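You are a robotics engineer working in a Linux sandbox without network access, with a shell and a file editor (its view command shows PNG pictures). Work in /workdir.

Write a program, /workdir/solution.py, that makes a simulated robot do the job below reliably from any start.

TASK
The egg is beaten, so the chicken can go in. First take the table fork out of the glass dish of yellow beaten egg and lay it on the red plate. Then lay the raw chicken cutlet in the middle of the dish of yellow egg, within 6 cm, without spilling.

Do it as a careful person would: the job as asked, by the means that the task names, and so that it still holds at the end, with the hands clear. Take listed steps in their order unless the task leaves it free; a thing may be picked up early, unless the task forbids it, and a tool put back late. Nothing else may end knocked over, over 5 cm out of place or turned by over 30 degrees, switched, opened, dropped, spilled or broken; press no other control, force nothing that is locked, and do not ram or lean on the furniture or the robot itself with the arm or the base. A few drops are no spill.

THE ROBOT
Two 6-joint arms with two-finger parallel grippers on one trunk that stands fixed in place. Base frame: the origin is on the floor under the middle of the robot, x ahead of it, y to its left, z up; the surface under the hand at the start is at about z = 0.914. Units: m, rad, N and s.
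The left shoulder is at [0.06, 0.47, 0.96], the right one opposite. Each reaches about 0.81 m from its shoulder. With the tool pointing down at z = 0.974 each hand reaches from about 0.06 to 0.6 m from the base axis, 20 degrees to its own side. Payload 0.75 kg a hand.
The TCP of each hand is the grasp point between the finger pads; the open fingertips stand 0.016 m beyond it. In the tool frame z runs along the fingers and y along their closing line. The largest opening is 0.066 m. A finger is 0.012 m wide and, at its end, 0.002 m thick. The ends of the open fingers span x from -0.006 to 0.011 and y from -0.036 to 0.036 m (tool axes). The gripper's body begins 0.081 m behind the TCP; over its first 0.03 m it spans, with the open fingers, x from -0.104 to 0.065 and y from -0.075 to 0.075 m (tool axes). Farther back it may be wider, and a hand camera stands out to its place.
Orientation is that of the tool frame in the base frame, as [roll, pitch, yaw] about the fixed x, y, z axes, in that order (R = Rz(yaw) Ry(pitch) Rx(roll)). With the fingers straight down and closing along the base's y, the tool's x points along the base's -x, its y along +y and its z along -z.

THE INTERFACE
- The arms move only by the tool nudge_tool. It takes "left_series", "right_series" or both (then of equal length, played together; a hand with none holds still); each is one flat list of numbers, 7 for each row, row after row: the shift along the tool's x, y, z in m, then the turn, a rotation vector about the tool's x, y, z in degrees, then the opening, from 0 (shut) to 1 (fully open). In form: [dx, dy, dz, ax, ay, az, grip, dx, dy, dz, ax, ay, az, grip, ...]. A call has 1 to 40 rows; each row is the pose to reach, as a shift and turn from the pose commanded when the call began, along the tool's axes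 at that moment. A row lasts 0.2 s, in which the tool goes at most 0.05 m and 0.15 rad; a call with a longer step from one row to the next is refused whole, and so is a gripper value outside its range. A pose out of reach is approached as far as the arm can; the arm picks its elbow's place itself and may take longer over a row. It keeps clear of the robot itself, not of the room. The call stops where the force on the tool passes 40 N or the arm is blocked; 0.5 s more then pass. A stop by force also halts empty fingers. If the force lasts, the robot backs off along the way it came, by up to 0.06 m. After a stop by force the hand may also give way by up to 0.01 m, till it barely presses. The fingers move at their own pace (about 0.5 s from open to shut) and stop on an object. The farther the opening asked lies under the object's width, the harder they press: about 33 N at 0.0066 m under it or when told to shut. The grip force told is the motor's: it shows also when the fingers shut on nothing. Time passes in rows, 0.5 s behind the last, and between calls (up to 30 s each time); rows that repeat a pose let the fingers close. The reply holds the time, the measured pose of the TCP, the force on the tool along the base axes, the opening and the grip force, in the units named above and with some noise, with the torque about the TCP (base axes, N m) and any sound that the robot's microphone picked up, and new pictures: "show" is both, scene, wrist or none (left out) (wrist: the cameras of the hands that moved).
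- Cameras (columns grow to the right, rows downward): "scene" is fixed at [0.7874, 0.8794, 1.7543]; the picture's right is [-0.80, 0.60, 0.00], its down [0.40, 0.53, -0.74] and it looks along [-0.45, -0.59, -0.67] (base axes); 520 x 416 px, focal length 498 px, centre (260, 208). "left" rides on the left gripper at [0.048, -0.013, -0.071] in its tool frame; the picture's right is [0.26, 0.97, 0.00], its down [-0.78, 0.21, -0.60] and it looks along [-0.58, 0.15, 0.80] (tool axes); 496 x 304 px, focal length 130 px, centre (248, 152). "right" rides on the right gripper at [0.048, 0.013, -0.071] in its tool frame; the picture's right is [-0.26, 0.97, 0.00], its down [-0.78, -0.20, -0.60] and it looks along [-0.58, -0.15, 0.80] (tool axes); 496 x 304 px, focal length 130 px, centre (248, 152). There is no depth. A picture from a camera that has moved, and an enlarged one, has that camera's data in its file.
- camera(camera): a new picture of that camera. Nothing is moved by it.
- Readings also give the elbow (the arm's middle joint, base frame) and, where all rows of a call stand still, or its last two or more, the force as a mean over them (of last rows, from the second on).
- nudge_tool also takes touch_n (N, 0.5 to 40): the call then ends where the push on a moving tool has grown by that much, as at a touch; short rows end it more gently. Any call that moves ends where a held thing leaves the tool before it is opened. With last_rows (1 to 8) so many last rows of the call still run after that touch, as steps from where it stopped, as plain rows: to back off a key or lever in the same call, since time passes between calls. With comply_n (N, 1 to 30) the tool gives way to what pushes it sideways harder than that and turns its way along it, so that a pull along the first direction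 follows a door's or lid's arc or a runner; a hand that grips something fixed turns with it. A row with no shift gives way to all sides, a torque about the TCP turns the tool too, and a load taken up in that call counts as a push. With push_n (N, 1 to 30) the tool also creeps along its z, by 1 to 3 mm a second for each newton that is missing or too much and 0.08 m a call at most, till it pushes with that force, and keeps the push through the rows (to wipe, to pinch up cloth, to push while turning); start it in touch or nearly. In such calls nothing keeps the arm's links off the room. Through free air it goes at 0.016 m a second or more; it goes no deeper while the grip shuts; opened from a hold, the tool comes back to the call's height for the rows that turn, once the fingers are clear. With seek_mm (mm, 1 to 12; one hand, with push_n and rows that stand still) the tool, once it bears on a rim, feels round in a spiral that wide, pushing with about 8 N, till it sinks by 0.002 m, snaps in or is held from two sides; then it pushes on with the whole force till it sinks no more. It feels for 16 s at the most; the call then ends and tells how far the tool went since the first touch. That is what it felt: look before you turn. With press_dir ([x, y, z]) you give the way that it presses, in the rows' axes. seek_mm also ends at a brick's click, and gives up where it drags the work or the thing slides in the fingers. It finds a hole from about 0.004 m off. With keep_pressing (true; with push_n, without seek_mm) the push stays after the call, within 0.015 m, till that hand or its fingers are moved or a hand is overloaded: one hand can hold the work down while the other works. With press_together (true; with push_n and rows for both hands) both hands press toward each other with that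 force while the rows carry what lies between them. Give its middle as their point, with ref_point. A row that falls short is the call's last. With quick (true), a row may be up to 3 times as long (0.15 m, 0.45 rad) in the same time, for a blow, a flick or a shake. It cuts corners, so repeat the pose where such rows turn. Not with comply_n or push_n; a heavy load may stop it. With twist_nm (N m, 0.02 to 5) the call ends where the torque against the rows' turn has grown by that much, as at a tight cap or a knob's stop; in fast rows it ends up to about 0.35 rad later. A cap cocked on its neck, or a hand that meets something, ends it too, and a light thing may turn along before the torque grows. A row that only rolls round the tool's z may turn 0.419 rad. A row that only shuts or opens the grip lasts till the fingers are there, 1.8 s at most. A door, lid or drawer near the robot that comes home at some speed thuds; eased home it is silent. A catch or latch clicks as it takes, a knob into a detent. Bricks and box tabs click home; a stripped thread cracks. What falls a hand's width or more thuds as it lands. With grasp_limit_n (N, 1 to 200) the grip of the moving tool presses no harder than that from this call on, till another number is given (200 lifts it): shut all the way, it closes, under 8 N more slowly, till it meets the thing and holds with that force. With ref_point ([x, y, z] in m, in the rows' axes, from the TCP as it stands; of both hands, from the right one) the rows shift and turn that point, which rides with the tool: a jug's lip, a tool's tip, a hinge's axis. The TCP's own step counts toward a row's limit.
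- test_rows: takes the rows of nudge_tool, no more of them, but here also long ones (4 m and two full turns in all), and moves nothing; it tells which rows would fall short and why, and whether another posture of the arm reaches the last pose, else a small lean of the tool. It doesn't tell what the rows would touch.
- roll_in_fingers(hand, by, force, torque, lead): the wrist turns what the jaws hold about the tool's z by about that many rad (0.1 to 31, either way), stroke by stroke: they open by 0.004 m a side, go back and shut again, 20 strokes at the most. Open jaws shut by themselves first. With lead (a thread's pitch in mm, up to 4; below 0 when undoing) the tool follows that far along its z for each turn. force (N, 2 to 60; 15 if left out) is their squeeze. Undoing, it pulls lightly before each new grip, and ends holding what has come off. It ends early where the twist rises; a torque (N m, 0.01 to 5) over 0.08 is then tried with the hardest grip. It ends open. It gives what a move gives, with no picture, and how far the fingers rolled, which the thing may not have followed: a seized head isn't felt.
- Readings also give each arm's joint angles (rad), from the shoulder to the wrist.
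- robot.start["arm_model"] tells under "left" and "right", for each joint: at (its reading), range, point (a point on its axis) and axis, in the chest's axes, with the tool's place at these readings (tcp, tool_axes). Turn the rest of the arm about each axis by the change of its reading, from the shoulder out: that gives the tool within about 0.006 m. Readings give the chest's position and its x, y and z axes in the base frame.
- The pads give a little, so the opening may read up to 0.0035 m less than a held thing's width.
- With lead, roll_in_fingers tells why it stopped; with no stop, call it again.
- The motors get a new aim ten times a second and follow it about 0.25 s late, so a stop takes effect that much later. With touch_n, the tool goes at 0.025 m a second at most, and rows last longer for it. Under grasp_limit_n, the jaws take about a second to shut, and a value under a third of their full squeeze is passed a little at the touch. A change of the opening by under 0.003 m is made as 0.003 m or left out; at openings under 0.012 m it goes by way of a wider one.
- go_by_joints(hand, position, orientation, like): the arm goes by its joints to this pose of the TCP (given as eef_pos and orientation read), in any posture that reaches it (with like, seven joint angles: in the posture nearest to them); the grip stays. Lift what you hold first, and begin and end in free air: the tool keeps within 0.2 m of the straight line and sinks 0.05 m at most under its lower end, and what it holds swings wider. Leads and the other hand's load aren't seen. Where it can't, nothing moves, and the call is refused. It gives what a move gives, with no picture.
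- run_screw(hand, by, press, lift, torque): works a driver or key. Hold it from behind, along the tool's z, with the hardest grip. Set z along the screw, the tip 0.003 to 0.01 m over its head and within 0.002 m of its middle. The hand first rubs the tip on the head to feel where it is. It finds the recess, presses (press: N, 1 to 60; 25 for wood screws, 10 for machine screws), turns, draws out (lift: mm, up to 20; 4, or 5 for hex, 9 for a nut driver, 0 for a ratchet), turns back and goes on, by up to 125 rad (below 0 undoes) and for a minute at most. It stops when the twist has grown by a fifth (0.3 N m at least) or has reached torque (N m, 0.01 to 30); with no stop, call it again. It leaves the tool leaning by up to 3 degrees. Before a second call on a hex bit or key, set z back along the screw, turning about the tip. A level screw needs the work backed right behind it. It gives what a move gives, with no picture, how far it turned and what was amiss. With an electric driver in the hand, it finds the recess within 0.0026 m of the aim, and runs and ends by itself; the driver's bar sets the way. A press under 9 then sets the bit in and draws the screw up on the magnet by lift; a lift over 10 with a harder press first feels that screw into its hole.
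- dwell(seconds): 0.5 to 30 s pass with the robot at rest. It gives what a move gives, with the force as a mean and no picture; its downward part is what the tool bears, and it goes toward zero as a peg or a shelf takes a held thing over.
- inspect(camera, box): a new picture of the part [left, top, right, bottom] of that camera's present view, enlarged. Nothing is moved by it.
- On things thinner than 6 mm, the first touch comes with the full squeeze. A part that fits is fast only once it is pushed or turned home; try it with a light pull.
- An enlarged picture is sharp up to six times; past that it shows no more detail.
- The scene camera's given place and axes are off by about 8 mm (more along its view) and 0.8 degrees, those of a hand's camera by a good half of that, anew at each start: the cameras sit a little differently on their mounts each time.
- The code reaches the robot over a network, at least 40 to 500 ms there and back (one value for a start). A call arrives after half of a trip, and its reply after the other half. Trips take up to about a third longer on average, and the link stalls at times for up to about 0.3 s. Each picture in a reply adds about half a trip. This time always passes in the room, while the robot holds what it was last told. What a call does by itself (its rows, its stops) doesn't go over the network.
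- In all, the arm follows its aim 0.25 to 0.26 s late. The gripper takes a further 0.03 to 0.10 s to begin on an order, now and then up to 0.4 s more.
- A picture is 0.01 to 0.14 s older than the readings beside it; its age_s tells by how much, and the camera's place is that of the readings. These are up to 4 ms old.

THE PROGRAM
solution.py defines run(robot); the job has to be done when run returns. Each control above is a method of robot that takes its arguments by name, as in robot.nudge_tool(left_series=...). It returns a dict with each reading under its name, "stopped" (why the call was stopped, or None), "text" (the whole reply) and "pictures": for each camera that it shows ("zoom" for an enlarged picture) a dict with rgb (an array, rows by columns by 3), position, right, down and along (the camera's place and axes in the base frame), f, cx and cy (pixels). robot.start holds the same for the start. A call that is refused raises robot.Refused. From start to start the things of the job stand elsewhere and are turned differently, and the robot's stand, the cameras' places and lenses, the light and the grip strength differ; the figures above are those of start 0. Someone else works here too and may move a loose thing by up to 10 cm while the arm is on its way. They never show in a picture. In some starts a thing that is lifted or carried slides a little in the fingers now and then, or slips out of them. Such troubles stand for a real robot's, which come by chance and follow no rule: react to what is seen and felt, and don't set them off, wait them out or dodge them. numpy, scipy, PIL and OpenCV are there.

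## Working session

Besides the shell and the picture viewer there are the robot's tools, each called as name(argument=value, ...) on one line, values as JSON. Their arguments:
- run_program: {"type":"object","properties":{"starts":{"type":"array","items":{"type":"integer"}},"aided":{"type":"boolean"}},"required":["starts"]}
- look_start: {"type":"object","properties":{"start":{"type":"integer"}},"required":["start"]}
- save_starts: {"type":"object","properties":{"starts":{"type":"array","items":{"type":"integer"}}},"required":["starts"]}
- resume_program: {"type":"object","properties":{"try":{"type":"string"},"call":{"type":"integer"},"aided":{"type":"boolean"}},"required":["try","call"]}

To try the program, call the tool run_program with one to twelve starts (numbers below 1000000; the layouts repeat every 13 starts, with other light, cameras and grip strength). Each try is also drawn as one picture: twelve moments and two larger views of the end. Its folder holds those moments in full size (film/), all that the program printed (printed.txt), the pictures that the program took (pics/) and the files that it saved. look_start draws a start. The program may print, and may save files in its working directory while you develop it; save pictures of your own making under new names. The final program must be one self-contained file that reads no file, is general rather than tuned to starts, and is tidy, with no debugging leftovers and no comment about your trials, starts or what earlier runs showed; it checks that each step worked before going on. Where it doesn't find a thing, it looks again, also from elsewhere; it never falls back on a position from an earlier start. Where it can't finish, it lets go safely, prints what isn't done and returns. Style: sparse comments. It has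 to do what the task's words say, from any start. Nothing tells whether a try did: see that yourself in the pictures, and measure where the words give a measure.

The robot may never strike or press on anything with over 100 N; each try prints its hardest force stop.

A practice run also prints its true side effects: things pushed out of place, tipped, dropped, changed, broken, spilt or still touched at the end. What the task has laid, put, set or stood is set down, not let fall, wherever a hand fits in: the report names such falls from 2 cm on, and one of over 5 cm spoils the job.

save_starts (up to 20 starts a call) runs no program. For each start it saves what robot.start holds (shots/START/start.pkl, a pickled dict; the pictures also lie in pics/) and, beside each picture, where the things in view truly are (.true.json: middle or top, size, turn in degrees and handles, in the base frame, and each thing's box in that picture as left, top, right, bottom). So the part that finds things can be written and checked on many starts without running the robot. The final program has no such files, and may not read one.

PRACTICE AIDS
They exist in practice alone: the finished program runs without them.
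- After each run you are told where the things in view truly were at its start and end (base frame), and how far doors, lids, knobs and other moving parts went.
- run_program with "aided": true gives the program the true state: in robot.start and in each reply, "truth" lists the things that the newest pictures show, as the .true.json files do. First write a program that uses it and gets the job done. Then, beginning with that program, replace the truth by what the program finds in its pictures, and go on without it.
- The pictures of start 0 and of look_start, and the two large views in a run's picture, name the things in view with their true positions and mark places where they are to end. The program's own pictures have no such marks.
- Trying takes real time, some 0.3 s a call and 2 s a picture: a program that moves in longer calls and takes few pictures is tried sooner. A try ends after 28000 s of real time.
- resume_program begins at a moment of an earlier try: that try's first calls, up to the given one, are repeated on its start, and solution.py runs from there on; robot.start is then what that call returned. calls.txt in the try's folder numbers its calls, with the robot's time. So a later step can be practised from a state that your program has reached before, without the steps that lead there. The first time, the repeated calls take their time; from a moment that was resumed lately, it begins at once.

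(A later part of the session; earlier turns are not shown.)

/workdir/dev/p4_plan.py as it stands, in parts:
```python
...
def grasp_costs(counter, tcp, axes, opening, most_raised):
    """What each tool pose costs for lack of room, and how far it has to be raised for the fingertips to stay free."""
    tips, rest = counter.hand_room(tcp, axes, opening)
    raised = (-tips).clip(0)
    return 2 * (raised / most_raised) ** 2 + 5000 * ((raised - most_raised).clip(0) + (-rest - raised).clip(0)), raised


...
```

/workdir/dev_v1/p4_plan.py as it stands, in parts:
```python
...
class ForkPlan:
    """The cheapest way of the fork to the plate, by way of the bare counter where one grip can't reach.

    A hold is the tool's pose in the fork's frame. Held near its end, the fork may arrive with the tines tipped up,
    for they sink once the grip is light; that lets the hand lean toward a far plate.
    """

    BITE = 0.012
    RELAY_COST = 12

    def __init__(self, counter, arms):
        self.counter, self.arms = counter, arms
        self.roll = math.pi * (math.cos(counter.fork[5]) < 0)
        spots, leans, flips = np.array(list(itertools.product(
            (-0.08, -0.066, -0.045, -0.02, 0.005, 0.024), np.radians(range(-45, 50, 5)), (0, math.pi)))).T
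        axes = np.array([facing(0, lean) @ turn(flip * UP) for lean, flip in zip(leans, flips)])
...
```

```bash
cd /workdir; cat dev/p3_arm.py; cat dev/p4_plan.py
```

```text
def split_turn(axes):
    """Tool axes as a yaw and a lean from pointing straight down."""
    off = axes @ facing(0).T
    _, _, z, w = Rotation.from_matrix(off).as_quat()
    yaw = 2 * math.atan2(z, w)
    return yaw, Rotation.from_matrix(turn(-yaw * UP) @ off).as_rotvec()


def between(start, end):
    """Poses from start to end, close enough together for one row each."""
    rotation = Rotation.from_matrix(end[1] @ start[1].T).as_rotvec()
    count = math.ceil(max(np.linalg.norm(end[0] - start[0]) / 0.049, np.linalg.norm(rotation) / 0.148, 0.1))
    return [(start[0] + (end[0] - start[0]) * k / count, turn(rotation * k / count) @ start[1])
            for k in range(1, count + 1)]


def zoom_box(view, points):
    """A box of the view that holds the points, in the picture's proportions."""
    size = np.array(view.rgb.shape[1::-1], float)
    uv = np.clip(view.project(points), 0, size)
    low, high = uv.min(0), uv.max(0)
    extent = size * np.clip(((high - low) / size).max() + 0.04, 0.18, 1)
    corner = np.clip((low + high - extent) / 2, 0, size - extent)
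    return [int(v) for v in np.r_[corner, corner + extent]]


class Arm:
    """One arm. Poses are the readings, corrected by what its camera has shown of their error."""

    REACH = 0.572
    FRICTION = np.array([0.0025, 0.018, 0.009, 0.004, 0.005, 0.004])

    def __init__(self, robot, readings, side):
        self.robot, self.readings, self.side = robot, readings, side
        model = readings["arm_model"][side]
        points = np.array(model["point"])
        self.shoulder = points[1] + readings["chest position"]
        self.upper = np.linalg.norm(points[3] - points[1])
        self.fore = np.linalg.norm(points[5] - points[3])
        self.hand = np.linalg.norm(model["tcp"] - points[5])
        self.grip = 1.0
        self.tilt, self.levelled = np.eye(3), False
        self.aim = self.read_pose()
        self.sag = np.array([0, -0.005, -0.002, 0, -0.002, 0])
        self.first_view = View(readings["pictures"][side])
        self.camera_place = self.axes.T @ (self.first_view.place - self.tcp)
        self.camera_axes = self.axes.T @ self.first_view.axes
        self.mount, self.mount_match = fit_mount(self.first_view, self.tcp, self.axes, self.opening)
        self.mount_match = min(self.mount_match, 0.6)

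    def read_pose(self):
        angles = self.readings[self.side + "_orientation"]
        return np.array(self.readings[self.side + "_eef_pos"]), Rotation.from_euler("xyz", angles).as_matrix()

    @property
    def tcp(self):
        return self.read_pose()[0]

    @property
    def axes(self):
        return self.tilt @ self.read_pose()[1]

    @property
    def pose(self):
        return self.tcp, self.axes

    @property
    def opening(self):
        return self.readings[self.side + "_opening"]

    @property
    def squeeze(self):
        return self.readings[self.side + "_grasp_force"]

    def links(self, tcp, axes):
        """The wrist's place from the shoulder, the forearm's direction and the elbow's axis."""
        wrist = tcp - self.hand * axes[..., 2] - self.shoulder
        reach = np.linalg.norm(wrist, axis=-1, keepdims=True)
        out = wrist * [1, 1, 0] / np.linalg.norm(wrist[..., :2], axis=-1, keepdims=True)
        drop = np.arccos(np.minimum((reach ** 2 + self.fore ** 2 - self.upper ** 2) / (2 * reach * self.fore), 0.995))
        slope = np.arcsin(wrist[..., 2:] / reach) - drop
        return wrist, out * np.cos(slope) + UP * np.sin(slope), np.cross(UP, out)

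    def posture(self, tcp, axes):
        """Distance of the wrist from the shoulder, forearm roll, wrist bend and wrist roll."""
        wrist, forearm, side = self.links(tcp, axes)
        x, y, z = ((forearm * axes[..., k]).sum(-1) for k in range(3))
        across, below = ((way * axes[..., 2]).sum(-1) for way in (side, np.cross(side, forearm)))
        return np.linalg.norm(wrist, axis=-1), np.arctan2(across, below), np.arccos(z.clip(-1, 1)), np.arctan2(y, -x)

    def jacobian(self, tcp, axes):
        wrist, forearm, side = self.links(tcp, axes)
        bend = np.cross(forearm, axes[:, 2])
        spins = np.array([UP, side, side, forearm, bend / np.linalg.norm(bend), axes[:, 2]])
        places = self.shoulder + np.array([0 * wrist, 0 * wrist, wrist - self.fore * forearm, wrist, wrist, wrist])
        return np.hstack([np.cross(spins, tcp - places), spins]).T

    def joint_steps(self, start, end):
        change = np.r_[end[0] - start[0], Rotation.from_matrix(end[1] @ start[1].T).as_rotvec()]
        return np.linalg.solve(self.jacobian(*start), change)

    def strain(self, tcp, axes):
        """Zero for an easy pose, about one at a limit of the arm and steeply more past it."""
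        reach, forearm, bend, roll = self.posture(tcp, axes)
        shares = np.array([(reach - 0.5) / (self.REACH - 0.5), (0.3 - reach) / 0.08, (abs(forearm) - 0.8) / 0.9,
                           (0.8 - bend) / 0.45, (bend - 1.85) / 0.22, (abs(roll) - 2.4) / 0.45]).clip(0)
        return (shares ** 2 + 100 * (shares - 1).clip(0)).sum(0)

    def route(self, first, last, pace, pivot=np.zeros(3)):
        """Poses that take the pivot (tool axes) straight there, turning the way the wrist allows."""
        (yaw0, lean0), (yaw1, lean1) = split_turn(first[1]), split_turn(last[1])
        start, end = first[0] + first[1] @ pivot, last[0] + last[1] @ pivot
        short, routes = wrap(yaw1 - yaw0), []
        for swing in (short, short - math.copysign(2 * math.pi, short)):
            rotation = abs(swing) + np.linalg.norm(lean1 - lean0)
            waist = abs(wrap(bearing(end - self.shoulder) - bearing(start - self.shoulder)))
            travel = np.linalg.norm(end - start) + rotation * np.linalg.norm(pivot)
            count = math.ceil(max(travel / pace, rotation / min(pace * 4, 0.135), waist / 0.07, 0.1) * 1.25 + 0.4)
            ramp = np.minimum(np.minimum(np.arange(count), np.arange(count)[::-1]) + 1, max(count / 5, 1))
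            share = np.r_[0, np.cumsum(ramp) / ramp.sum()][:, None]
            axes = turn((yaw0 + share * swing) * UP) @ turn(lean0 + share * (lean1 - lean0)) @ facing(0)
            tcps = start + share * (end - start) - axes @ pivot
            routes.append([(self.within_reach(*pose), pose[1]) for pose in zip(tcps[1:], axes[1:])])
            if np.abs(np.diff(self.posture(tcps, axes)[3])).max() < 3:
                return routes[-1]
        return routes[0]

    def within_reach(self, tcp, axes):
        wrist = tcp - self.hand * axes[:, 2] - self.shoulder
        spare = math.sqrt((self.REACH + 0.012) ** 2 - wrist[2] ** 2) - math.hypot(*wrist[:2])
        return tcp + level(bearing(wrist)) * min(spare, 0)

    def send(self, aims, **options):
        tcp, axes = self.aim
        rows = [np.r_[axes.T @ (p - tcp), Rotation.from_matrix(axes.T @ a).as_rotvec(degrees=True), self.grip]
                for p, a in aims]
        series = {self.side + "_series": [float(v) for v in np.ravel(rows)]}
        reply = self.robot.nudge_tool(show="none", **series, **options)
        self.readings.update(reply)
        fell_short = any("out of reach" in key for key in reply)
        self.aim = self.read_pose() if reply["stopped"] or fell_short else aims[-1]
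        if reply["stopped"]:
            raise Trouble(f"the {self.side} arm was stopped: {reply['stopped']}")

    def play(self, poses, **options):
        """Follows the poses, aiming each joint ahead by what friction and sag take away."""
        last = self.read_pose()
        lead = self.joint_steps(last, self.aim)
        aims, run = [self.aim], np.zeros(6)
        for tcp, axes in poses:
            pose = tcp, self.tilt.T @ axes
            step = self.joint_steps(last, pose)
            run = np.where(run * step > 0, run + step, step)
            lead = np.where(np.abs(run) > 0.002, self.sag + np.sign(run) * self.FRICTION, lead)
            ahead = self.jacobian(*pose) @ lead
            aims += between(aims[-1], (pose[0] + ahead[:3], turn(ahead[3:]) @ pose[1]))
            last = pose
        for first in range(1, len(aims), 40):
            self.send(aims[first:first + 40], **options)
        found = self.joint_steps(self.read_pose(), self.aim)
        if np.abs(step).max() < 0.05:
            self.sag += 0.7 * (np.abs(run) > 0.002) * np.clip(found - lead, -0.01, 0.01)
            self.sag = np.clip(self.sag, -self.FRICTION - 0.006, self.FRICTION + 0.006)
        if _VERBOSE: print('   err',((self.tcp-poses[-1][0])*1000).round(1),'run',run.round(3),'found',found.round(3)) #D

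    def move(self, tcp, axes=None, pace=0.04, within=0.008, tries=3):
        """Goes straight there, then makes up for what the soft joints have left over."""
        axes = self.axes if axes is None else axes
        tcp = self.within_reach(np.asarray(tcp, float), axes)
        for _ in range(tries):
            if np.linalg.norm(self.tcp - tcp) < within and angle_between(self.axes, axes) < 0.03 + 3 * within:
                break
            self.play(self.route(self.pose, (tcp, axes), pace))

    def descend(self, tcp, axes):
        """Lines up over the pose while sinking, so that the joints keep their direction, then goes down on it."""
        for height in (0.028, 0.025, 0.022, 0.02):
            above = self.within_reach(tcp + height * UP, axes)
            self.play(self.route(self.pose, (above, axes), 0.012))
            if apart(self.tcp, above) < 0.0025 and angle_between(self.axes, axes) < 0.04:
                break
        self.play(self.route(self.pose, (self.within_reach(tcp, axes), axes), 0.007))

    def set_grip(self, width, force=None, rows=1):
        self.grip = width / FULL_OPENING
        self.send([self.aim] * rows, **({"grasp_limit_n": force} if force else {}))

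    def mounted(self, view):
        """Puts the view's camera where it truly is, and gives the tool's pose for it."""
        axes = view.axes @ self.camera_axes.T
        tcp = view.place - axes @ self.camera_place
        axes = self.tilt @ axes
        view.place, view.axes = tcp + axes @ (self.camera_place + self.mount), axes @ self.camera_axes
        return tcp, axes

    def look(self, points):
        """An enlarged view of the points from the hand's camera."""
        whole = self.first_view
        whole.place, whole.axes = self.tcp + self.axes @ self.camera_place, self.axes @ self.camera_axes
        tips = self.tcp + np.array([[x, y, 0.01] for x in (-0.02, 0.02) for y in (-0.05, 0.05)]) @ self.axes.T
        box = zoom_box(whole, np.vstack([points, tips]))
        view = View(self.robot.inspect(camera=self.side, box=box)["pictures"]["zoom"])
        tcp, axes = self.mounted(view)
        if self.mount_match < 0.8 and self.opening > 0.06:
            view.place = view.place - axes @ self.mount
            mount, match = fit_mount(view, tcp, axes, self.opening)
            if match > self.mount_match:
                self.mount, self.mount_match = mount, match
            view.place = view.place + axes @ self.mount
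        view.hidden = hand_mask(view, tcp, axes, self.opening)
        view.pivot, view.arm = tcp, self
        return view

    def level_on(self, view, colour, centre, disc):
        """Finds the disc in the view and learns from it how the hand is truly tilted. Gives its centre or None."""
        slack = 0.02 if self.levelled else 0.06
        fit = fit_disc(view, colour, centre, disc, [slack, slack, 0.001])
        if fit is None:
            return None
        self.tilt, self.levelled = fit[1] @ self.tilt, True
        return fit[0]


def hand_points(opening):
    """Fingertips and the rest of the hand in the tool frame."""
    def corners(xs, ys, z):
        return [[x, side * y, z] for x in xs for y in ys for side in (-1, 1)]

    rest = corners((-0.012, 0.018), [opening / 2 + 0.016], -0.025) + corners((-0.04, 0.04), [0.04], -0.2)
    for z in (-0.081, -0.12):
        rest += corners((-0.04, 0.01, 0.065), (0.025, 0.075), z) + corners([-0.104], [0.035], z)
    return np.array(corners((-0.005, 0.006), (0.004, opening / 2 + 0.002), FINGER_TIP)), np.array(rest)


def placed(tcp, axes, points):
    return tcp[..., None, :] + points @ np.swapaxes(axes, -1, -2)


class Counter:
    """Where the things were last seen, and what that leaves free."""

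    def __init__(self):
        self.dish = self.plate = self.cutlet = self.fork = None
        self.fork_laid = False
        self.left_end = WORK_AREA[1, 1]

    def ground(self, points, margin=0.0):
        return ground(points, self.dish, self.plate, margin)

    def at_rest(self, poses):
        return at_rest(poses, self.dish, self.plate)

    def headroom(self, points, margin):
        """Height of the points over everything, with the bottles to the left and the dishes at the back."""
        left = (points[..., 1] - self.left_end) * 10 + TOP
        back = (points[..., 0] - BACK_ROW) * 10 + TOP
        floor = np.maximum(np.minimum(left, BOTTLE_TOP), np.minimum(back, BACK_ROW_TOP))
        if self.fork_laid:
            along, across, _ = np.moveaxis((points - self.fork[:3]) @ turn(self.fork[3] * UP), -1, 0)
            over_fork = (np.abs(along) < 0.105 + margin) & (np.abs(across) < 0.012 + margin)
            floor = np.maximum(floor, over_fork * (self.fork[2] + 0.01))
        elif self.cutlet is not None:
            over_cutlet = np.linalg.norm(points[..., :2] - self.cutlet, axis=-1) < 0.04 + margin
            floor = np.maximum(floor, over_cutlet * (TOP + 0.02))
        return (points[..., 2] - np.maximum(floor, self.ground(points, margin))).min(-1)

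    def hand_room(self, tcp, axes, opening):
        """Room under the fingertips, and under the rest of the hand."""
        tips, rest = hand_points(opening)
        return self.headroom(placed(tcp, axes, tips), 0.007), self.headroom(placed(tcp, axes, rest), 0.015) - 0.012

    def from_cutlet(self, points):
        """How near the points come to the cutlet's middle."""
        if self.cutlet is None:
            return np.ones(points.shape[:-2])
        return np.linalg.norm(points[..., :2] - self.cutlet, axis=-1).min(-1)

    def is_bare(self, points):
        """Whether all the points lie over bare counter, well inside its front edge."""
        bare = (self.ground(points, 0.025) <= TOP) & (points[..., 0] > FRONT_EDGE) & (points[..., 0] < BACK_ROW - 0.03)
        return bare.all(-1) & (self.from_cutlet(points) > 0.07)


def grasp_costs(counter, tcp, axes, opening, most_raised):
    """What each tool pose costs for lack of room, and how far it has to be raised for the fingertips to stay free."""
    tips, rest = counter.hand_room(tcp, axes, opening)
    raised = (-tips).clip(0)
    return 2 * (raised / most_raised) ** 2 + 5000 * ((raised - most_raised).clip(0) + (-rest - raised).clip(0)), raised


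class ForkPlan:
    """The cheapest way of the fork to the plate, by way of the bare counter where one grip can't reach.

    A hold is the tool's pose in the fork's frame. Held near its end, the fork may arrive with the tines tipped up,
    for they sink once the grip is light; that lets the hand lean toward a far plate.
    """

    BITE = 0.015
    RELAY_COST = 12

    def __init__(self, counter, arms):
        self.counter, self.arms = counter, arms
        self.roll = math.pi * (math.cos(counter.fork[5]) < 0)
        spots, leans, flips = np.array(list(itertools.product(
            (-0.08, -0.066, -0.045, -0.02, 0.005, 0.024), np.radians(range(-45, 50, 5)), (0, math.pi)))).T
        axes = np.array([facing(0, lean) @ turn(flip * UP) for lean, flip in zip(leans, flips)])
        self.holds = fork_line(spots) * [1, 1, math.cos(self.roll)] - axes[..., 2] * (FINGER_TIP - self.BITE), axes
        at_palm = ((SPINE - self.holds[0][:, None]) @ axes)[..., 2].min(1) < -0.055
        self.liking = 1.3 * leans ** 2 + 3 * (spots != -0.066) + 0.2 * flips + 1000 * at_palm
        back, yaw, self.tips = np.array(list(itertools.product(
            (0.012, 0.028, 0.04), np.radians(range(0, 360, 10)), np.radians(range(-24, 50, 12))))).T
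        self.poses = counter.at_rest([[*(counter.plate - b * level(y)[:2]), 0, y, 0, self.roll] for b, y in zip(back, yaw)])
        crowding = 2 * ((0.1 - counter.from_cutlet(on_fork(self.poses, SPINE))).clip(0) / 0.04) ** 2
        self.onward = crowding + 60 * np.abs(back - 0.028) + np.where(self.tips > 0, 5, 60) * self.tips ** 2
        self.laying, self.rolls, _ = self.rate(self.poses, self.tips, self.holds, 0.016)
        self.relayed = False

    def allow_relay(self):
        """Adds places on the bare counter, from where a second grip takes the fork on."""
        aside = np.array([[x, y, 0, yaw, 0, self.roll] for x in np.arange(0.35, 0.56, 0.025)
                          for y in np.arange(-0.15, 0.17, 0.015) for yaw in np.radians(range(0, 360, 15))])
        aside = aside[self.counter.is_bare(on_fork(aside, SPINE))]
        self.relayed = True
        if len(aside):
            aside = self.counter.at_rest(aside[::len(aside) // 600 + 1])
            tips = np.zeros(len(aside))
            costs, rolls, _ = self.rate(aside, tips, self.holds, 0.009)
            rest = self.liking + (self.laying + self.onward[:, None]).min(1, keepdims=True)
            self.onward = np.r_[self.onward, self.RELAY_COST + (costs + rest).min((0, 2))]
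            self.poses, self.tips = np.vstack([self.poses, aside]), np.r_[self.tips, tips]
            self.laying, self.rolls = np.hstack([self.laying, costs]), np.hstack([self.rolls, rolls])

    def rate(self, poses, tips, holds, most_raised):
        """Costs and wrist rolls by arm, fork pose and hold, and the tool poses, raised to keep the fingertips free."""
        frames = upright(poses)
        tcp = placed(poses[:, :3], frames, holds[0])
        axes = (frames @ turn(np.outer(tips, [0, -1, 0])))[:, None] @ holds[1]
        costs, raised = grasp_costs(self.counter, tcp, axes, FORK_OPENING, most_raised)
        costs = costs + 1000 * np.outer(tips > 0, holds[0][:, 0] > -0.06)
        rolls = np.array([arm.posture(tcp, axes)[3] for arm in self.arms])
        return costs + [arm.strain(tcp, axes) for arm in self.arms], rolls, (tcp + raised[..., None] * UP, axes)

    def pick(self, favourite=None):
        """The choice (arm first), the tool pose with which to take the fork, and the hold that it gives."""
        fork = self.counter.fork
        costs, rolls, (tcp, axes) = self.rate(fork[None], np.zeros(1), self.holds, 0.009)
        turning = 0.15 * (self.rolls - rolls) ** 2
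        total = costs[:, 0] + self.liking + (self.laying + self.onward[:, None] + turning).min(1)
        if favourite is not None:
            total[favourite] -= 1
        choice = np.unravel_index(total.argmin(), total.shape)
        if total[choice] > self.RELAY_COST + 3 and not self.relayed:
            self.allow_relay()
            return self.pick(favourite)
        if total[choice] > COST_LIMIT:
            raise Trouble("no hand can take the fork and reach the plate")
        self.total = total[choice] #D
        tcp, axes, frame = tcp[0, choice[1]], axes[0, choice[1]], upright(fork)
        return choice, (tcp, axes), (frame.T @ (tcp - fork[:3]), frame.T @ axes)

    def lay(self, arm, hold):
        """The tool pose for laying the fork down."""
        costs, rolls, (tcp, axes) = self.rate(self.poses, self.tips, [part[None] for part in hold], 0.016)
        turning = 0.15 * (rolls - arm.posture(*arm.pose)[3]) ** 2
        total = (costs + turning)[self.arms.index(arm), :, 0] + self.onward
        best = total.argmin()
        if total[best] > self.RELAY_COST + 6 and not self.relayed:
            self.allow_relay()
            return self.lay(arm, hold)
        self.total, self.best = total[best], best #D
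        return tcp[best, 0] + 0.005 * UP, axes[best, 0]


def cutlet_grasp(counter, arm, outline):
    """Cost and tool pose of the best pinch through the cutlet's middle, with both fingertips equally low."""
    middle, options = middle_of(outline), []
    for yaw in np.radians(np.arange(0, 360, 5)):
        ahead, across = level(yaw), level(yaw + math.pi / 2)
        along, aside = (outline - middle) @ ahead[:2], (outline - middle) @ across[:2]
        for shift in (-0.005, 0, 0.005):
            chord = aside[np.abs(along - shift) < 0.005]
            spot = at(middle, 0) + ahead * shift + across * (chord.max() + chord.min()) / 2
            spot[2] = counter.ground(spot) + 0.001
            cost = (max(np.ptp(chord) - 0.063, 0) / 0.01) ** 2 + 40 * abs(shift)
            for lean in np.radians(np.arange(0, 50, 5)):
                axes = facing(yaw, lean)
                tcp = spot - axes[:, 2] * FINGER_TIP + 0.005 * math.sin(lean) * UP
                options.append((cost + 2 * lean ** 2, tcp, axes))
    liking, tcp, axes = (np.array(part) for part in zip(*options))
    costs, raised = grasp_costs(counter, tcp, axes, FULL_OPENING, 0.008)
    total = costs + arm.strain(tcp, axes) + liking + 0.15 * np.linalg.norm(axes - arm.axes, axis=(1, 2))
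    best = total.argmin()
    return total[best], (tcp[best] + raised[best] * UP, axes[best])


def cutlet_place(counter, arms, arm):
    """Where the fingertips set the cutlet down, and the tool pose: in the egg, or else where the other arm reaches."""
    yaw, lean = split_turn(arm.axes)[0], math.acos(min(-arm.axes[2, 2], 1))
    spots = [at(counter.dish, DISH_SHAPE[1][0] + 0.004)]
    spots += [spot for spot in np.array(list(itertools.product(np.arange(0.36, 0.5, 0.02), np.arange(-0.1, 0.14, 0.02),
                                                               [TOP + 0.002])))
              if counter.headroom(ring(spot, 0.06, TOP), 0.02) >= 0]
    options = []
    for spot, swing, tip in itertools.product(spots, (-0.9, -0.45, 0, 0.45, 0.9), np.linspace(0, 0.7, 5)):
        axes = facing(bearing(spot - arm.shoulder) + swing, tip)
        cost = 4 * (tip - min(lean, 0.35)) ** 2 + 0.15 * wrap(split_turn(axes)[0] - yaw) ** 2
        if spot is not spots[0]:
            cost += 10 + 30 * max(apart(spot, each.shoulder) for each in arms)
        options.append((cost, spot, spot - axes[:, 2] * FINGER_TIP + 0.012 * tip * UP, axes))
    liking, spots, tcp, axes = (np.array(part) for part in zip(*options))
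    costs, raised = grasp_costs(counter, tcp, axes, FULL_OPENING, 0.01)
    best = (costs + arm.strain(tcp, axes) + liking).argmin()
    return spots[best], (tcp[best] + raised[best] * UP, axes[best])


def find_way(counter, arm, goal, pace, load=None):
    """The easiest of a few ways to the goal that keep the hand and its load (tool axes) off everything."""
    start = arm.pose
    pivot = np.zeros(3) if load is None else load.mean(0)
    first, last = (tcp + axes @ pivot for tcp, axes in (start, goal))
    ways = [[goal]]
    for spot, rise in itertools.product((first, (first + last) / 2, last, at(counter.dish - [0.02, 0.09], 0)),
                                        (0, 0.025, 0.05, 0.12)):
        spot = at(spot, max(first[2], last[2]) + rise)
        stops = [(at(first, spot[2]), start[1]), (spot, start[1]), (spot, goal[1]), (at(last, spot[2]), goal[1])]
        ways.append([(point - axes @ pivot, axes) for point, axes in stops] + [goal])
    best = math.inf, None
    for stops in ways:
        poses = [pose for leg in zip([start] + stops, stops) for pose in arm.route(*leg, pace, pivot)]
        tcp, axes = (np.array(part) for part in zip(*poses))
        tips, rest = counter.hand_room(tcp, axes, arm.opening)
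        room = np.minimum(tips - 0.008, rest)
        cost = pace * (1 + 0.3 * arm.strain(tcp, axes)).sum() + 1000 * (-room).clip(0).max()
        if load is not None:
            lack = (CLEARANCE - counter.headroom(placed(tcp, axes, load), 0.015)).clip(0)
            cost += 2e5 * pace * (lack ** 2).sum()
        best = min(best, (cost, poses), key=lambda option: option[0])
    counter.way = best[0], len(best[1]) #D
    return best[1]
```

```bash
cd /workdir; cat dev/p5_job.py; cat dev/hooks.py
```

```text
class Job:
    """Looks, moves and checks, step by step."""

    SWEEP = [np.array([x, y]) for y in (0.08, 0.27, -0.11, 0.46, -0.3) for x in (0.36, 0.55)]

    def __init__(self, robot):
        self.robot, self.readings = robot, dict(robot.start)
        self.scene, self.scene_shift = View(robot.start["pictures"]["scene"]), np.zeros(3)
        self.arms = [Arm(robot, self.readings, side) for side in ("left", "right")]
        self.counter = Counter()
        self.load = {}
        self.troubles = self.misses = 0
        self.cutlet_laid = False

    def park(self, spared=None):
        for arm in self.arms:
            home = at(arm.shoulder + [0.17, 0, 0], PARK_HEIGHT)
            if arm is not spared and np.linalg.norm(arm.tcp - home) > 0.04:
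                above = arm.within_reach(at(arm.tcp, PARK_HEIGHT), arm.axes), arm.axes
                arm.play(arm.route(arm.pose, above, 0.048) + arm.route(above, (home, facing(0)), 0.048))

    def travel(self, arm, tcp, axes, pace=0.04):
        self.park(arm)
        arm.play(find_way(self.counter, arm, (tcp, axes), pace, self.load.get(arm)))
        arm.move(tcp, axes, within=0.012, tries=1)

    def scene_view(self, spot, radius):
        box = zoom_box(self.scene, ring(spot, radius, 0.95) - self.scene_shift)
        view = View(self.robot.inspect(camera="scene", box=box)["pictures"]["zoom"])
        view.place = view.pivot = view.place + self.scene_shift
        return view

    def free_scene_view(self, spot, radius):
        self.park()
        return self.scene_view(spot, radius)

    def hand_view(self, spot, radius, arm=None):
        """A view from above, by the hand that gets there best unless one is named."""
        arm = arm or min(self.arms, key=lambda a: apart(a.shoulder, spot) - 0.15 * (a is self.arms[0]))
        yaw = bearing(at(spot, 0) - arm.shoulder)
        axes = facing(yaw)
        tcp = arm.within_reach(at(spot, 1.14 if spot[1] < 0.4 else PARK_HEIGHT) - 0.03 * level(yaw), axes)
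        self.park(arm)
        above = at(arm.tcp, max(arm.tcp[2], tcp[2])), arm.axes
        arm.play(arm.route(arm.pose, above, 0.048) + arm.route(above, (tcp, axes), 0.048))
        return arm.look(ring(spot, radius, 0.94))

    def viewpoints(self, *likely):
        """Spots with a way to view each: the likely ones first, then the whole counter."""
        cameras = [self.free_scene_view, self.hand_view][::-1 if self.troubles % 3 == 2 else 1]
        for spots in ([spot for spot in likely if spot is not None], self.SWEEP):
            for camera, spot in itertools.product(cameras, spots):
                yield spot[:2], camera

    def sight(self, view, name, reach=0.14):
        """Finds the dish or the plate in a view, also where it has been moved to within the reach."""
        colour, disc = (view.yellow, EGG) if name == "dish" else (view.red, PLATE)
        known = getattr(self.counter, name)
        for guess in (known, spot_disc(view, colour, disc)):
            if guess is None or known is not None and apart(guess, known) > reach:
                continue
            if view.arm:
                centre = view.arm.level_on(view, colour, guess, disc)
            else:
                fit = fit_disc(view, colour, guess, disc, [0.001, 0.001, 0.002 if self.scene_shift.any() else 0.012])
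                centre = fit and fit[0]
            if centre is not None:
                setattr(self.counter, name, centre)
                dbg(self, f'sight {name} True', view.arm) #D
                return True
        dbg(self, f'sight {name} False', view.arm) #D
        return False

    def sight_near(self, view, spot, reach):
        for name in ("dish", "plate"):
            if apart(getattr(self.counter, name), spot) < reach:
                self.sight(view, name)

    def sight_past_load(self, arm, name):
        """Finds the dish or the plate under a hand that carries something; else the scene camera does."""
        centre = getattr(self.counter, name)
        if not self.sight(arm.look(ring(centre, 0.18, 0.935)), name):
            self.sight(self.scene_view(centre, 0.25), name)

    def survey(self):
        """Finds the dish and the plate anew, and the cutlet if it shows."""
        counter, missing = self.counter, ["dish", "plate"]
        for spot, camera in self.viewpoints(WORK_AREA.mean(0)):
            view = camera(spot, 0.45)
            missing = [name for name in missing if not self.sight(view, name, 0.14 if view.arm else 1)]
            if not missing:
                counter.left_end = min(counter.left_end, counter.dish[1] + BOTTLE_GAP)
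                outline = find_cutlet(view, spot, 0.5, counter.dish, counter.plate)
                if outline is not None:
                    counter.cutlet = middle_of(outline)
                dbg(self, 'survey') #D
                return
        raise Trouble(f"the {missing[0]} was not found")

    def line_up(self):
        """Learns how the left hand truly stands, and brings the scene camera in line with it."""
        counter = self.counter
        close = self.hand_view(counter.dish, 0.17, self.arms[0])
        far = self.scene_view(counter.dish, 0.2)
        from_afar = counter.dish if self.sight(far, "dish") else None
        if not self.sight(close, "dish"):
            raise Trouble("the hand's camera did not find the dish")
        if from_afar is not None:
            self.scene_shift = far.place - self.scene.place + at(counter.dish - from_afar, 0)
        self.sight(self.scene_view(counter.plate, 0.2), "plate")

    def find_fork(self):
        counter = self.counter
        roll = 0.0 if counter.fork is None else counter.fork[5]
        for spot, camera in self.viewpoints(counter.fork, counter.dish):
            for _ in range(3):
                view = camera(spot, 0.22)
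                self.sight_near(view, spot, 0.18)
                finder = ForkFinder(view, counter.dish, counter.plate, ring(spot, 0.05, 0.95, 4))
                pose, match = finder.search(spot, 0.135, likely_roll=roll)
                dbg(self, f'find_fork {pose} {match:.2f}', view.arm) #D
                if match < FORK_MATCH:
                    break
                if apart(pose, spot) < 0.115:
                    if view.arm or match > SURE_FORK_MATCH:
                        counter.fork = pose
                        return
                    camera = self.hand_view
                spot = pose[:2]
        raise Trouble("the fork was not found")

    def sight_fork(self, arm):
        """Finds the fork again from close by, where the hand may hide a part of it."""
        counter, fork = self.counter, self.counter.fork
        view = arm.look(np.vstack([on_fork(fork, fork_line([-0.11, 0.11], side)) for side in (-4, 4)]))
        self.sight_near(view, fork, 0.15)
        finder = ForkFinder(view, counter.dish, counter.plate, on_fork(fork, SPINE))
        yaws = fork[3] + np.add.outer([0, math.pi], np.arange(-0.3, 0.3, 0.04)).ravel()
        pose, match = finder.search(fork, 0.04, yaws, fork[5])
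        dbg(self, f'sight_fork {pose} {match:.2f} seen {view.sees(on_fork(pose, SPINE)).mean():.2f}', arm) #D
        if match < 0.03 + 0.25 * view.sees(on_fork(pose, SPINE)).mean():
            raise Trouble("the fork is no longer where it was")
        counter.fork = pose

    def take_fork(self):
        """Gives the arm that holds the fork, and the tool's pose in the fork's frame."""
        counter, choice, arm = self.counter, None, None
        for _ in range(5):
            plan = ForkPlan(counter, self.arms)
            choice, (tcp, axes), hold = plan.pick(choice)
            dbg(self, f'plan {choice[0]} {plan.total:.1f} hold {hold[0]} beta {math.degrees(math.asin(hold[1][0,2])):.0f} flip {choice[1]%2}') #D
            if arm is self.arms[choice[0]] and apart(arm.tcp, tcp) < 0.025 and angle_between(arm.axes, axes) < 0.25:
                break
            arm = self.arms[choice[0]]
            if not arm.levelled:
                self.sight(self.hand_view(counter.plate, 0.13, arm), "plate")
            self.travel(arm, tcp + HOVER * UP, axes)
            self.sight_fork(arm)
        else:
            raise Trouble("the fork's place stays unsure")
        arm.grip = (FORK_OPENING + 0.008) / FULL_OPENING
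        arm.descend(tcp - (0.002 + 0.003 * (self.misses % 3)) * UP, axes)
        arm.look(on_fork(counter.fork, fork_line([-0.11, 0.11]))) #D
        dbg(self, f'at grasp {tcp} {arm.tcp}', arm) #D
        arm.set_grip(0, 200, rows=4)
        dbg(self, f'shut {arm.opening}', arm) #D
        self.check_grip(arm, "fork", 0.002, 0.027)
        self.load[arm] = (SPINE - hold[0]) @ hold[1]
        return arm, hold

    def check_grip(self, arm, name, least, most):
        if not least < arm.opening < most:
            self.misses += 1
            raise Trouble(f"the fingers missed the {name}")

    def way_up(self, arm):
        """Poses that lift the load over everything near it."""
        rise = CLEARANCE - self.counter.headroom(placed(*arm.pose, self.load[arm]), 0.12)
        return arm.route(arm.pose, (arm.tcp + max(rise, 0.02) * UP, arm.axes), 0.013)

    def carry_fork(self, arm, poses, trail):
        """Goes in short legs, which it adds to the trail; gives False as soon as the fork has slid.

        The handle tapers, so a slide shows in the opening.
        """
        width, squeeze = arm.opening, arm.squeeze
        tines = [placed(*pose, self.load[arm])[-1] for pose in [arm.pose] + poses]
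        legs = np.cumsum(np.linalg.norm(np.diff(tines, axis=0), axis=1)) // LEG
        for leg in np.unique(legs):
            trail.append([pose for pose, each in zip(poses, legs) if each == leg])
            arm.play(trail[-1])
            if not width - 0.001 < arm.opening < width + 0.0004 or arm.squeeze < squeeze / 2:
                return False
            width = min(width, arm.opening)
        return True

    def after_slide(self, arm, hold, trail):
        """Puts a fork back that may have drooped into the dish; past the dish, gives the hold for the worst droop."""
        dbg(self, f'slid_fork {arm.opening} {arm.squeeze} leg {len(trail)}', arm) #D
        arm.set_grip(0, rows=4)
        if apart(placed(*trail[-2][-1], self.load[arm])[-1], self.counter.dish) < DISH_SHAPE[0][2]:
            arm.set_grip(0, 4)
            arm.play([pose for leg in trail for pose in leg][::-1])
            arm.set_grip(0, rows=3)
            dbg(self, f'back_fork {arm.opening}', arm) #D
            raise Trouble("the fork slid in the fingers")
        tines = arm.axes @ self.load[arm][-1]
        length = np.linalg.norm(tines)
        droop = math.asin(min((arm.tcp[2] - TOP) / length, 1)) + math.asin(tines[2] / length)
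        hold = hold[0], turn([0, -droop, 0]) @ hold[1]
        self.load[arm] = (SPINE - hold[0]) @ hold[1]
        return hold

    def lay_fork(self, arm, hold):
        trail, sighted = [[arm.pose]], False
        steady = self.carry_fork(arm, self.way_up(arm), trail)
        for _ in range(8):
            if not steady:
                hold = self.after_slide(arm, hold, trail)
                steady = self.carry_fork(arm, self.way_up(arm), trail)
                continue
            plan = ForkPlan(self.counter, self.arms)
            tcp, axes = plan.lay(arm, hold)
            dbg(self, f'lay {plan.poses[plan.best]} tip {math.degrees(plan.tips[plan.best]):.0f} {plan.total:.1f}') #D
            if sighted and apart(arm.tcp, tcp) < 0.04 and angle_between(arm.axes, axes) < 0.3:
                break
            way = find_way(self.counter, arm, (tcp + HOVER * UP, axes), 0.014, self.load[arm])
            sighted = steady = self.carry_fork(arm, way, trail)
            if steady:
                self.sight_past_load(arm, "plate")
        else:
            raise Trouble("the fork did not reach the plate")
        arm.descend(tcp, axes)
        for force in (5, 3, 1):
            arm.set_grip(0, force, rows=7)
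            dbg(self, f'pivot_fork {force} {arm.squeeze} {arm.opening}', arm) #D
        self.scene_view(plan.poses[plan.best], 0.13) #D
        dbg(self, f'at lay {tcp} {arm.tcp} {arm.opening}', arm) #D
        self.let_go(arm, FORK_OPENING)

    def let_go(self, arm, width):
        """Opens the fingers gently and rises; notes where to look for what they held."""
        if arm in self.load:
            spot = placed(*arm.pose, self.load.pop(arm)).mean(0)[:2]
            if self.counter.fork_laid:
                self.counter.cutlet = spot
            else:
                self.counter.fork[:2] = spot
        for share in (0.25, 0.6, 1.0):
            arm.set_grip(arm.opening + share * max(width - arm.opening, 0))
        arm.move(arm.tcp + 0.07 * UP, pace=0.02, within=0.02, tries=1)
        arm.grip = 1.0

    def find_cutlet(self):
        counter = self.counter
        for spot, camera in self.viewpoints(counter.cutlet, counter.dish):
            view = camera(spot, 0.2)
            self.sight_near(view, spot, 0.12)
            outline = find_cutlet(view, spot, 0.15, counter.dish, counter.plate)
            if outline is not None:
                counter.cutlet = middle_of(outline)
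                dbg(self, 'find_cutlet', view.arm) #D
                return outline
        raise Trouble("the cutlet was not found")

    def take_cutlet(self, outline):
        """Gives the arm that holds the cutlet: the one nearer the dish, unless only the other can take it."""
        counter, arm = self.counter, None
        for _ in range(5):
            options = [(*cutlet_grasp(counter, each, outline), each) for each in self.arms]
            cost, (tcp, axes), chosen = min(options, key=lambda option: option[0] + 0.4 * COST_LIMIT * (
                option[2] is not min(self.arms, key=lambda each: apart(each.shoulder, counter.dish))))
            dbg(self, f'cutlet plan {chosen.side} {cost:.1f} {np.degrees(np.r_[split_turn(axes)])}') #D
            if cost > COST_LIMIT:
                raise Trouble("the cutlet is out of reach")
            if arm is chosen and apart(arm.tcp, tcp) < 0.025 and angle_between(arm.axes, axes) < 0.3:
                break
            arm = chosen
            if not arm.levelled:
                self.sight(self.hand_view(counter.plate, 0.13, arm), "plate")
            self.travel(arm, tcp + HOVER * UP, axes)
            view = arm.look(ring(counter.cutlet, 0.08, TOP))
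            outline = find_cutlet(view, counter.cutlet, 0.04, counter.dish, counter.plate)
            if outline is None:
                raise Trouble("the cutlet is no longer where it was")
            counter.cutlet = middle_of(outline)
            dbg(self, 'sight_cutlet', arm) #D
        else:
            raise Trouble("the cutlet's place stays unsure")
        arm.descend(tcp - 0.002 * (self.misses % 3) * UP, axes)
        arm.look(ring(counter.cutlet, 0.06, TOP)) #D
        dbg(self, f'at cutlet {tcp} {arm.tcp}', arm) #D
        arm.set_grip(0, CUTLET_FORCE, rows=8)
        underside = ring(counter.cutlet, 0.045, counter.ground(tcp) - 0.003, 8)
        self.check_grip(arm, "cutlet", 0.006, 0.06)
        self.load[arm] = (underside - arm.tcp) @ arm.axes
        arm.play(self.way_up(arm))
        self.check_grip(arm, "cutlet", 0.006, 0.06)
        return arm

    def lay_cutlet(self, arm):
        counter = self.counter
        for look in range(5):
            spot, (tcp, axes) = cutlet_place(counter, self.arms, arm)
            if look and apart(arm.tcp, tcp) < 0.03:
                break
            self.travel(arm, at(tcp, tcp[2] + DISH_TOP + 0.04 - spot[2]), axes, pace=0.03)
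            self.sight_past_load(arm, "dish")
        arm.descend(tcp, axes)
        self.scene_view(spot, 0.13) #D
        dbg(self, f'at egg {tcp} {arm.tcp} {arm.opening}', arm) #D
        self.let_go(arm, FULL_OPENING)

    def recover(self):
        """Sets down what a hand still holds, opens both and draws them back."""
        for arm in self.arms:
            if arm in self.load and arm.opening > 0.002:
                points = np.vstack([self.load[arm], hand_points(arm.opening)[0]])
                drop = self.counter.headroom(placed(*arm.pose, points), 0.003)
                with contextlib.suppress(Trouble):
                    arm.move(arm.tcp - max(drop - 0.003, 0) * UP, pace=0.012, within=0.004, tries=1)
            if arm.grip < 1:
                self.let_go(arm, FULL_OPENING)
        self.park()

    def step(self):
        """Looks how things stand and works at the first thing that is not done."""
        counter = self.counter
        self.survey()
        if not self.arms[0].levelled:
            self.line_up()
        self.find_fork()
        counter.fork_laid = apart(counter.fork, counter.plate) < 0.06
        if not counter.fork_laid:
            self.lay_fork(*self.take_fork())
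            return
        outline = self.find_cutlet()
        self.cutlet_laid = apart(counter.cutlet, counter.dish) < 0.04
        if not self.cutlet_laid:
            self.lay_cutlet(self.take_cutlet(outline))


def run(robot):
    job = Job(robot)
    for _ in range(ROUNDS):
        try:
            job.step()
        except (Trouble, robot.Refused) as trouble:
            print(f"Looking again: {trouble}")
            dbg(job, f'TROUBLE {trouble}') #D
            job.troubles += 1
            with contextlib.suppress(Trouble, robot.Refused):
                job.recover()
        if job.counter.fork_laid and job.cutlet_laid:
            break
    with contextlib.suppress(Trouble, robot.Refused):
        job.recover()
    if not job.counter.fork_laid:
        print("Not done: the fork is not known to lie on the red plate.")
    if not job.cutlet_laid:
        print("Not done: the cutlet is not known to lie in the middle of the egg.")


# ---- development hooks ----
import pickle as _pk
np.set_printoptions(precision=4, suppress=True, linewidth=200)
_LOG = []
_TRUTH = {}
class _Spy:
    def __init__(s, r):
        s.r = r; s.start = r.start; s.Refused = r.Refused; s.n = 0; s.note(r.start)
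    def note(s, d):
        t = d.get('truth')
        if t:
            for o in (t if isinstance(t, list) else t['things']): _TRUTH[o['name'].split()[-1] if 'corn' not in o['name'] and 'crumb' not in o['name'] else 'x'] = o
    def __getattr__(s, name):
        def f(**k):
            d = getattr(s.r, name)(**k); s.n += 1; s.note(d)
            _LOG.append((s.n, name, k, {a: b for a, b in d.items() if a != 'text'}))
            if name == 'nudge_tool' and (_VERBOSE==2 or d['stopped']):
                h = 'left' if 'left_series' in k else 'right'
                print(file=open('dbg.txt','a'), *(f'  [{s.n}]', h[0], len(k[h + '_series']) // 7, d[h + '_eef_pos'], d[h + '_force'], d[h + '_opening'], d[h + '_grasp_force'], d['stopped'] or '', [l for l in d['text'].split('\n') if 'sound' in l or 'heard' in l] or ''))
            return d
        return f
_VERBOSE = False
_run = run
def run(robot):
    try: _run(_Spy(robot))
    finally: _pk.dump(_LOG, open('log.pkl', 'wb'))

def dbg(job, text, arm=None):
    c = job.counter; n = job.robot.n; out = f'[{n} {job.readings["time_s"]:.0f}s] {text}'
    def e(name, v, k=2):
        t = _TRUTH.get(name)
        if v is None: return ''
        return f' {name}' + (f'_err {((v[:k] - t["centre"][:k]) * 1000).round()}' if t else f' {v[:k].round(3)}')
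    w = text.split()[0]
    if w in ('survey',): out += e('dish', c.dish) + e('plate', c.plate) + e('cutlet', c.cutlet)
    if w in ('sight', 'glance'): name = text.split()[1]; out += e(name, getattr(c, name))
    if w == 'sight': out += f' {arm.side} tilt {Rotation.from_matrix(arm.tilt).as_rotvec(degrees=True).round(1)[:2]} mm {arm.mount_match:.2f}' if arm else ' scene'
    if 'cutlet' in w and w != 'cutlet': out += e('cutlet', c.cutlet)
    t = _TRUTH.get('fork')
    if t and ('fork' in w or w in ('shut', 'at')): out += f' | fork {t["centre"]} {math.radians(t["yaw"]):.3f} {t["tilt"]}'
    if w == 'at': out += f' F {job.readings[arm.side + "_force"]}'
    open('dbg.txt','a').write(out+'\n')
    _LOG.append((n, 'dbg', dict(text=text, dish=c.dish, plate=c.plate, fork=None if c.fork is None else c.fork.copy(), cutlet=c.cutlet, shift=job.scene_shift.copy(), arms=[(a.tilt, a.mount) for a in job.arms]), {}))
```

```bash
cd /workdir; cat /tmp/t.py; cat dev/sum.py; cat dev/lib.py; cat dev/m.py; cat dev/ev.py; ls; ls runs 2>/dev/null | tail -5
```

```text
exec(open('/workdir/dev/lib.py').read())
def plan(c,arms):
    out='';tot=None
    for leg in range(3):
        t0=time.time();P=ForkPlan(c,arms);ch,(tcp,ax),hold=P.pick();a=arms[ch[0]];t=P.total;tot=tot or t
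        a.readings[a.side+'_eef_pos']=tcp;a.readings[a.side+'_orientation']=Rotation.from_matrix(ax).as_euler('xyz')
        t2,a2=P.lay(a,hold);pose=P.poses[P.best]
        out+=f" | {a.side[0]} {t:.1f} s {hold[0][0]:.3f} z {hold[0][2]*1000:.0f} b {math.degrees(math.asin(hold[1][0,2])):.0f} f{ch[1]%2} st {a.strain(tcp,ax):.1f} roll {a.posture(tcp,ax)[3]:.1f} -> {pose[:2].round(2)} yaw {math.degrees(pose[3])%360:.0f} off {apart(pose,c.plate):.3f} tip {math.degrees(P.tips[P.best]):.0f} lean {math.degrees(math.acos(-a2[2,2])):.0f} st {a.strain(t2,a2):.1f} cut {c.from_cutlet(on_fork(pose,SPINE)):.2f} {time.time()-t0:.1f}s"
        c.fork=pose
        if apart(pose,c.plate)<.05: break
    return tot,out
def setup(s):
    st=pickle.load(open(f'/workdir/shots/{s}/start.pkl','rb'));T=truth(s)
    arms=[Arm(None,dict(st),k) for k in('left','right')]
    c=Counter();c.dish=np.array(T['egg pie dish']['centre'][:2]);c.plate=np.array(T['red side plate']['centre'][:2]);c.cutlet=np.array(T['chicken cutlet']['centre'][:2]);c.left_end=c.dish[1]+BOTTLE_GAP
    f=T['table fork'];c.fork=c.at_rest([*f['centre'],math.radians(f['yaw']),0,0])[0]
    return c,arms
if __name__=='__main__':
  for s in (0,1,2,3,4,5,6,7,9,10,11,12):
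    print(s,plan(*setup(s))[1])
import sys,glob,re
for run in sorted(glob.glob(f'/workdir/runs/{int(sys.argv[1]):03d}_start*'),key=lambda r:int(r.split('start')[1])):
    if len(sys.argv)>2 and run.split('start')[1] not in sys.argv[2:]: continue
    print('==',run.split('/')[-1])
    for l in open(run+'/dbg.txt'):
        if re.search(r'\] (sight (dish|plate) True.*scene|survey|cutlet plan|lifted|find_cutlet)',l): continue
        print(l.rstrip()[:175])
import sys;sys.path.insert(0,'/workdir/dev')
from u import *
import glob,time
_VERBOSE=False
for f in ('p1_base','p2_vision','p3_arm','p4_plan'): exec(compile(open(f'/workdir/dev/{f}.py').read(),f,'exec'))
def truth(s):
    T={}
    for f in glob.glob(f'/workdir/shots/{s}/pics/*.true.json'):
        t=json.load(open(f));t=t if isinstance(t,list) else t['things']
        for o in t:T[o['name']]=o
    return T
import sys;sys.path.insert(0,'/workdir/dev')
from u import *
import glob
sel=sys.argv[3:];ims=[];sc=float(sys.argv[2])
cache={}
for s in sel:
    r,st,n=s.split(':');run=f'/workdir/runs/{int(r):03d}_start{st}'
    if run not in cache: cache={run:pickle.load(open(run+'/log.pkl','rb'))}
    for k,name,a,d in cache[run]:
        if k==int(n):
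            for c,p in (d.get('pictures') or {}).items():
                im=cv2.resize(p['rgb'],None,fx=sc,fy=sc,interpolation=cv2.INTER_AREA);cv2.putText(im,s,(3,14),0,.5,(0,255,0),1);ims.append(im)
print([i.shape for i in ims])
cv2.imwrite('/workdir/view/a.png',grid(ims,int(sys.argv[1])))
exec(open('/workdir/dev/lib.py').read())
import re,os
for run in sorted(glob.glob('/workdir/runs/*_start*')):
    n0=int(run.split('/')[-1][:3])
    if not int(sys.argv[1])<=n0<=int(sys.argv[2]) or not os.path.exists(run+'/log.pkl'): continue
    L=pickle.load(open(run+'/log.pkl','rb'));out=[];t0=None;last=None
    for n,name,a,d in [x for x in L if len(x)==4]:
        if name!='nudge_tool' or 'left_series' not in a: continue
        t=d.get('truth')
        if not t: continue
        t=t if isinstance(t,list) else t['things'];f=[o for o in t if 'fork' in o['name']]
        if not f: continue
        f=f[0];R=Rotation.from_euler('xyz',d['left_orientation']).as_matrix();r=R.T@(np.array(f['centre'])-d['left_eef_pos'])
        if a['left_series'][-1]>0 or np.linalg.norm(r)>.125 and t0 is None or (a.get('grasp_limit_n') or 99)<7: 
            if t0 is not None: out.append(f'end{d["time_s"]-t0:.0f}|')
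            t0=None;continue
        if t0 is None: t0=d['time_s'];last=None
        v=np.array([d['left_opening']/.0003,d['left_grasp_force']/5,r[0]/.005,r[2]/.005])
        if last is None or np.abs(v-last).max()>1:
            last=v;out.append(f"{d['time_s']-t0:.1f}s o{d['left_opening']*1000:.1f} F{d['left_grasp_force']:.0f} r{np.linalg.norm(r)*1000:.0f} a{math.degrees(math.atan2(r[2],abs(r[0]))):.0f};")
    if out: print(run.split('/')[-1],' '.join(out)[:420])
bench
dev
dev_old
dev_old2
dev_v1
pics
runs
shots
solution.py
start0
view
019_start10
019_start12
019_start6
019_start9
020_start12
```

```bash
cd /workdir; export OMP_NUM_THREADS=1 OPENBLAS_NUM_THREADS=1; rm -rf dev_v2; cp -r dev dev_v2; cat > /tmp/ed.py <<'EOF'
def sub(f,a,b):
    p='/workdir/dev/'+f;s=open(p).read();assert s.count(a)==1,(f,a,s.count(a));open(p,'w').write(s.replace(a,b))
EOF
cat > /tmp/e1.py <<'EOF'
exec(open('/tmp/ed.py').read())
sub('p4_plan.py','BITE = 0.015','BITE = 0.012')
sub('p4_plan.py','(-0.08, -0.066, -0.045','(-0.078, -0.066, -0.045')
sub('p4_plan.py','3 * (spots != -0.066)','np.select([spots < -0.07, spots > -0.06], [1.5, 3])')
sub('p4_plan.py','np.radians(range(-24, 50, 12))','np.radians(range(-24, 50, 12))')
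sub('p4_plan.py','holds[0][:, 0] > -0.06)','holds[0][:, 0] > -0.074)')
sub('p4_plan.py','costs, raised = grasp_costs(self.counter, tcp, axes, FORK_OPENING, most_raised)','costs, raised = grasp_costs(self.counter, tcp, axes, FORK_OPENING, most_raised)')
EOF
python3 /tmp/e1.py; python3 /tmp/t.py
```

```text
0  | l 6.1 s -0.079 z -1 b 10 f1 st 0.4 roll -0.3 -> [ 0.49 -0.14] yaw 280 off 0.028 tip 36 lean 44 st 1.2 cut 0.11 1.7s
1  | l 1.1 s -0.067 z -1 b 15 f0 st 0.0 roll 1.5 -> [0.48 0.03] yaw 300 off 0.028 tip 0 lean 13 st 0.3 cut 0.13 1.1s
2  | l 3.1 s -0.067 z -1 b 20 f1 st 0.0 roll 0.0 -> [0.49 0.01] yaw 280 off 0.040 tip 0 lean 16 st 0.7 cut 0.12 1.1s
3  | l 2.6 s -0.078 z -1 b 5 f0 st 0.0 roll 0.6 -> [ 0.5  -0.03] yaw 300 off 0.028 tip 12 lean 15 st 0.9 cut 0.11 1.3s
4  | l 2.5 s -0.069 z -2 b 45 f0 st 0.0 roll -1.1 -> [ 0.5  -0.12] yaw 310 off 0.040 tip 0 lean 41 st 0.7 cut 0.09 1.1s
5  | l 6.2 s -0.078 z -1 b -5 f0 st 0.9 roll 2.7 -> [ 0.51 -0.05] yaw 290 off 0.028 tip 36 lean 29 st 0.6 cut 0.08 1.1s
6  | l 2.1 s -0.069 z -1 b 40 f0 st 0.2 roll 0.2 -> [ 0.47 -0.06] yaw 280 off 0.040 tip 0 lean 36 st 0.3 cut 0.10 1.5s
7  | l 1.6 s -0.068 z -1 b 25 f0 st 0.0 roll -1.7 -> [0.51 0.02] yaw 310 off 0.040 tip 0 lean 21 st 0.2 cut 0.11 1.1s
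9  | l 3.5 s -0.069 z -2 b 45 f0 st 0.0 roll -2.1 -> [ 0.48 -0.13] yaw 290 off 0.040 tip 0 lean 41 st 0.8 cut 0.09 1.1s
10  | l 4.3 s -0.079 z -1 b 15 f0 st 0.9 roll 2.3 -> [ 0.54 -0.05] yaw 300 off 0.028 tip 24 lean 37 st 0.3 cut 0.09 1.5s
11  | l 6.9 s -0.078 z -1 b -5 f0 st 0.5 roll 2.4 -> [ 0.49 -0.14] yaw 290 off 0.028 tip 48 lean 41 st 0.8 cut 0.10 1.2s
12  | l 2.2 s -0.068 z -1 b 25 f0 st 0.0 roll 2.0 -> [ 0.5  -0.03] yaw 290 off 0.040 tip 0 lean 21 st 0.9 cut 0.11 1.0s
```

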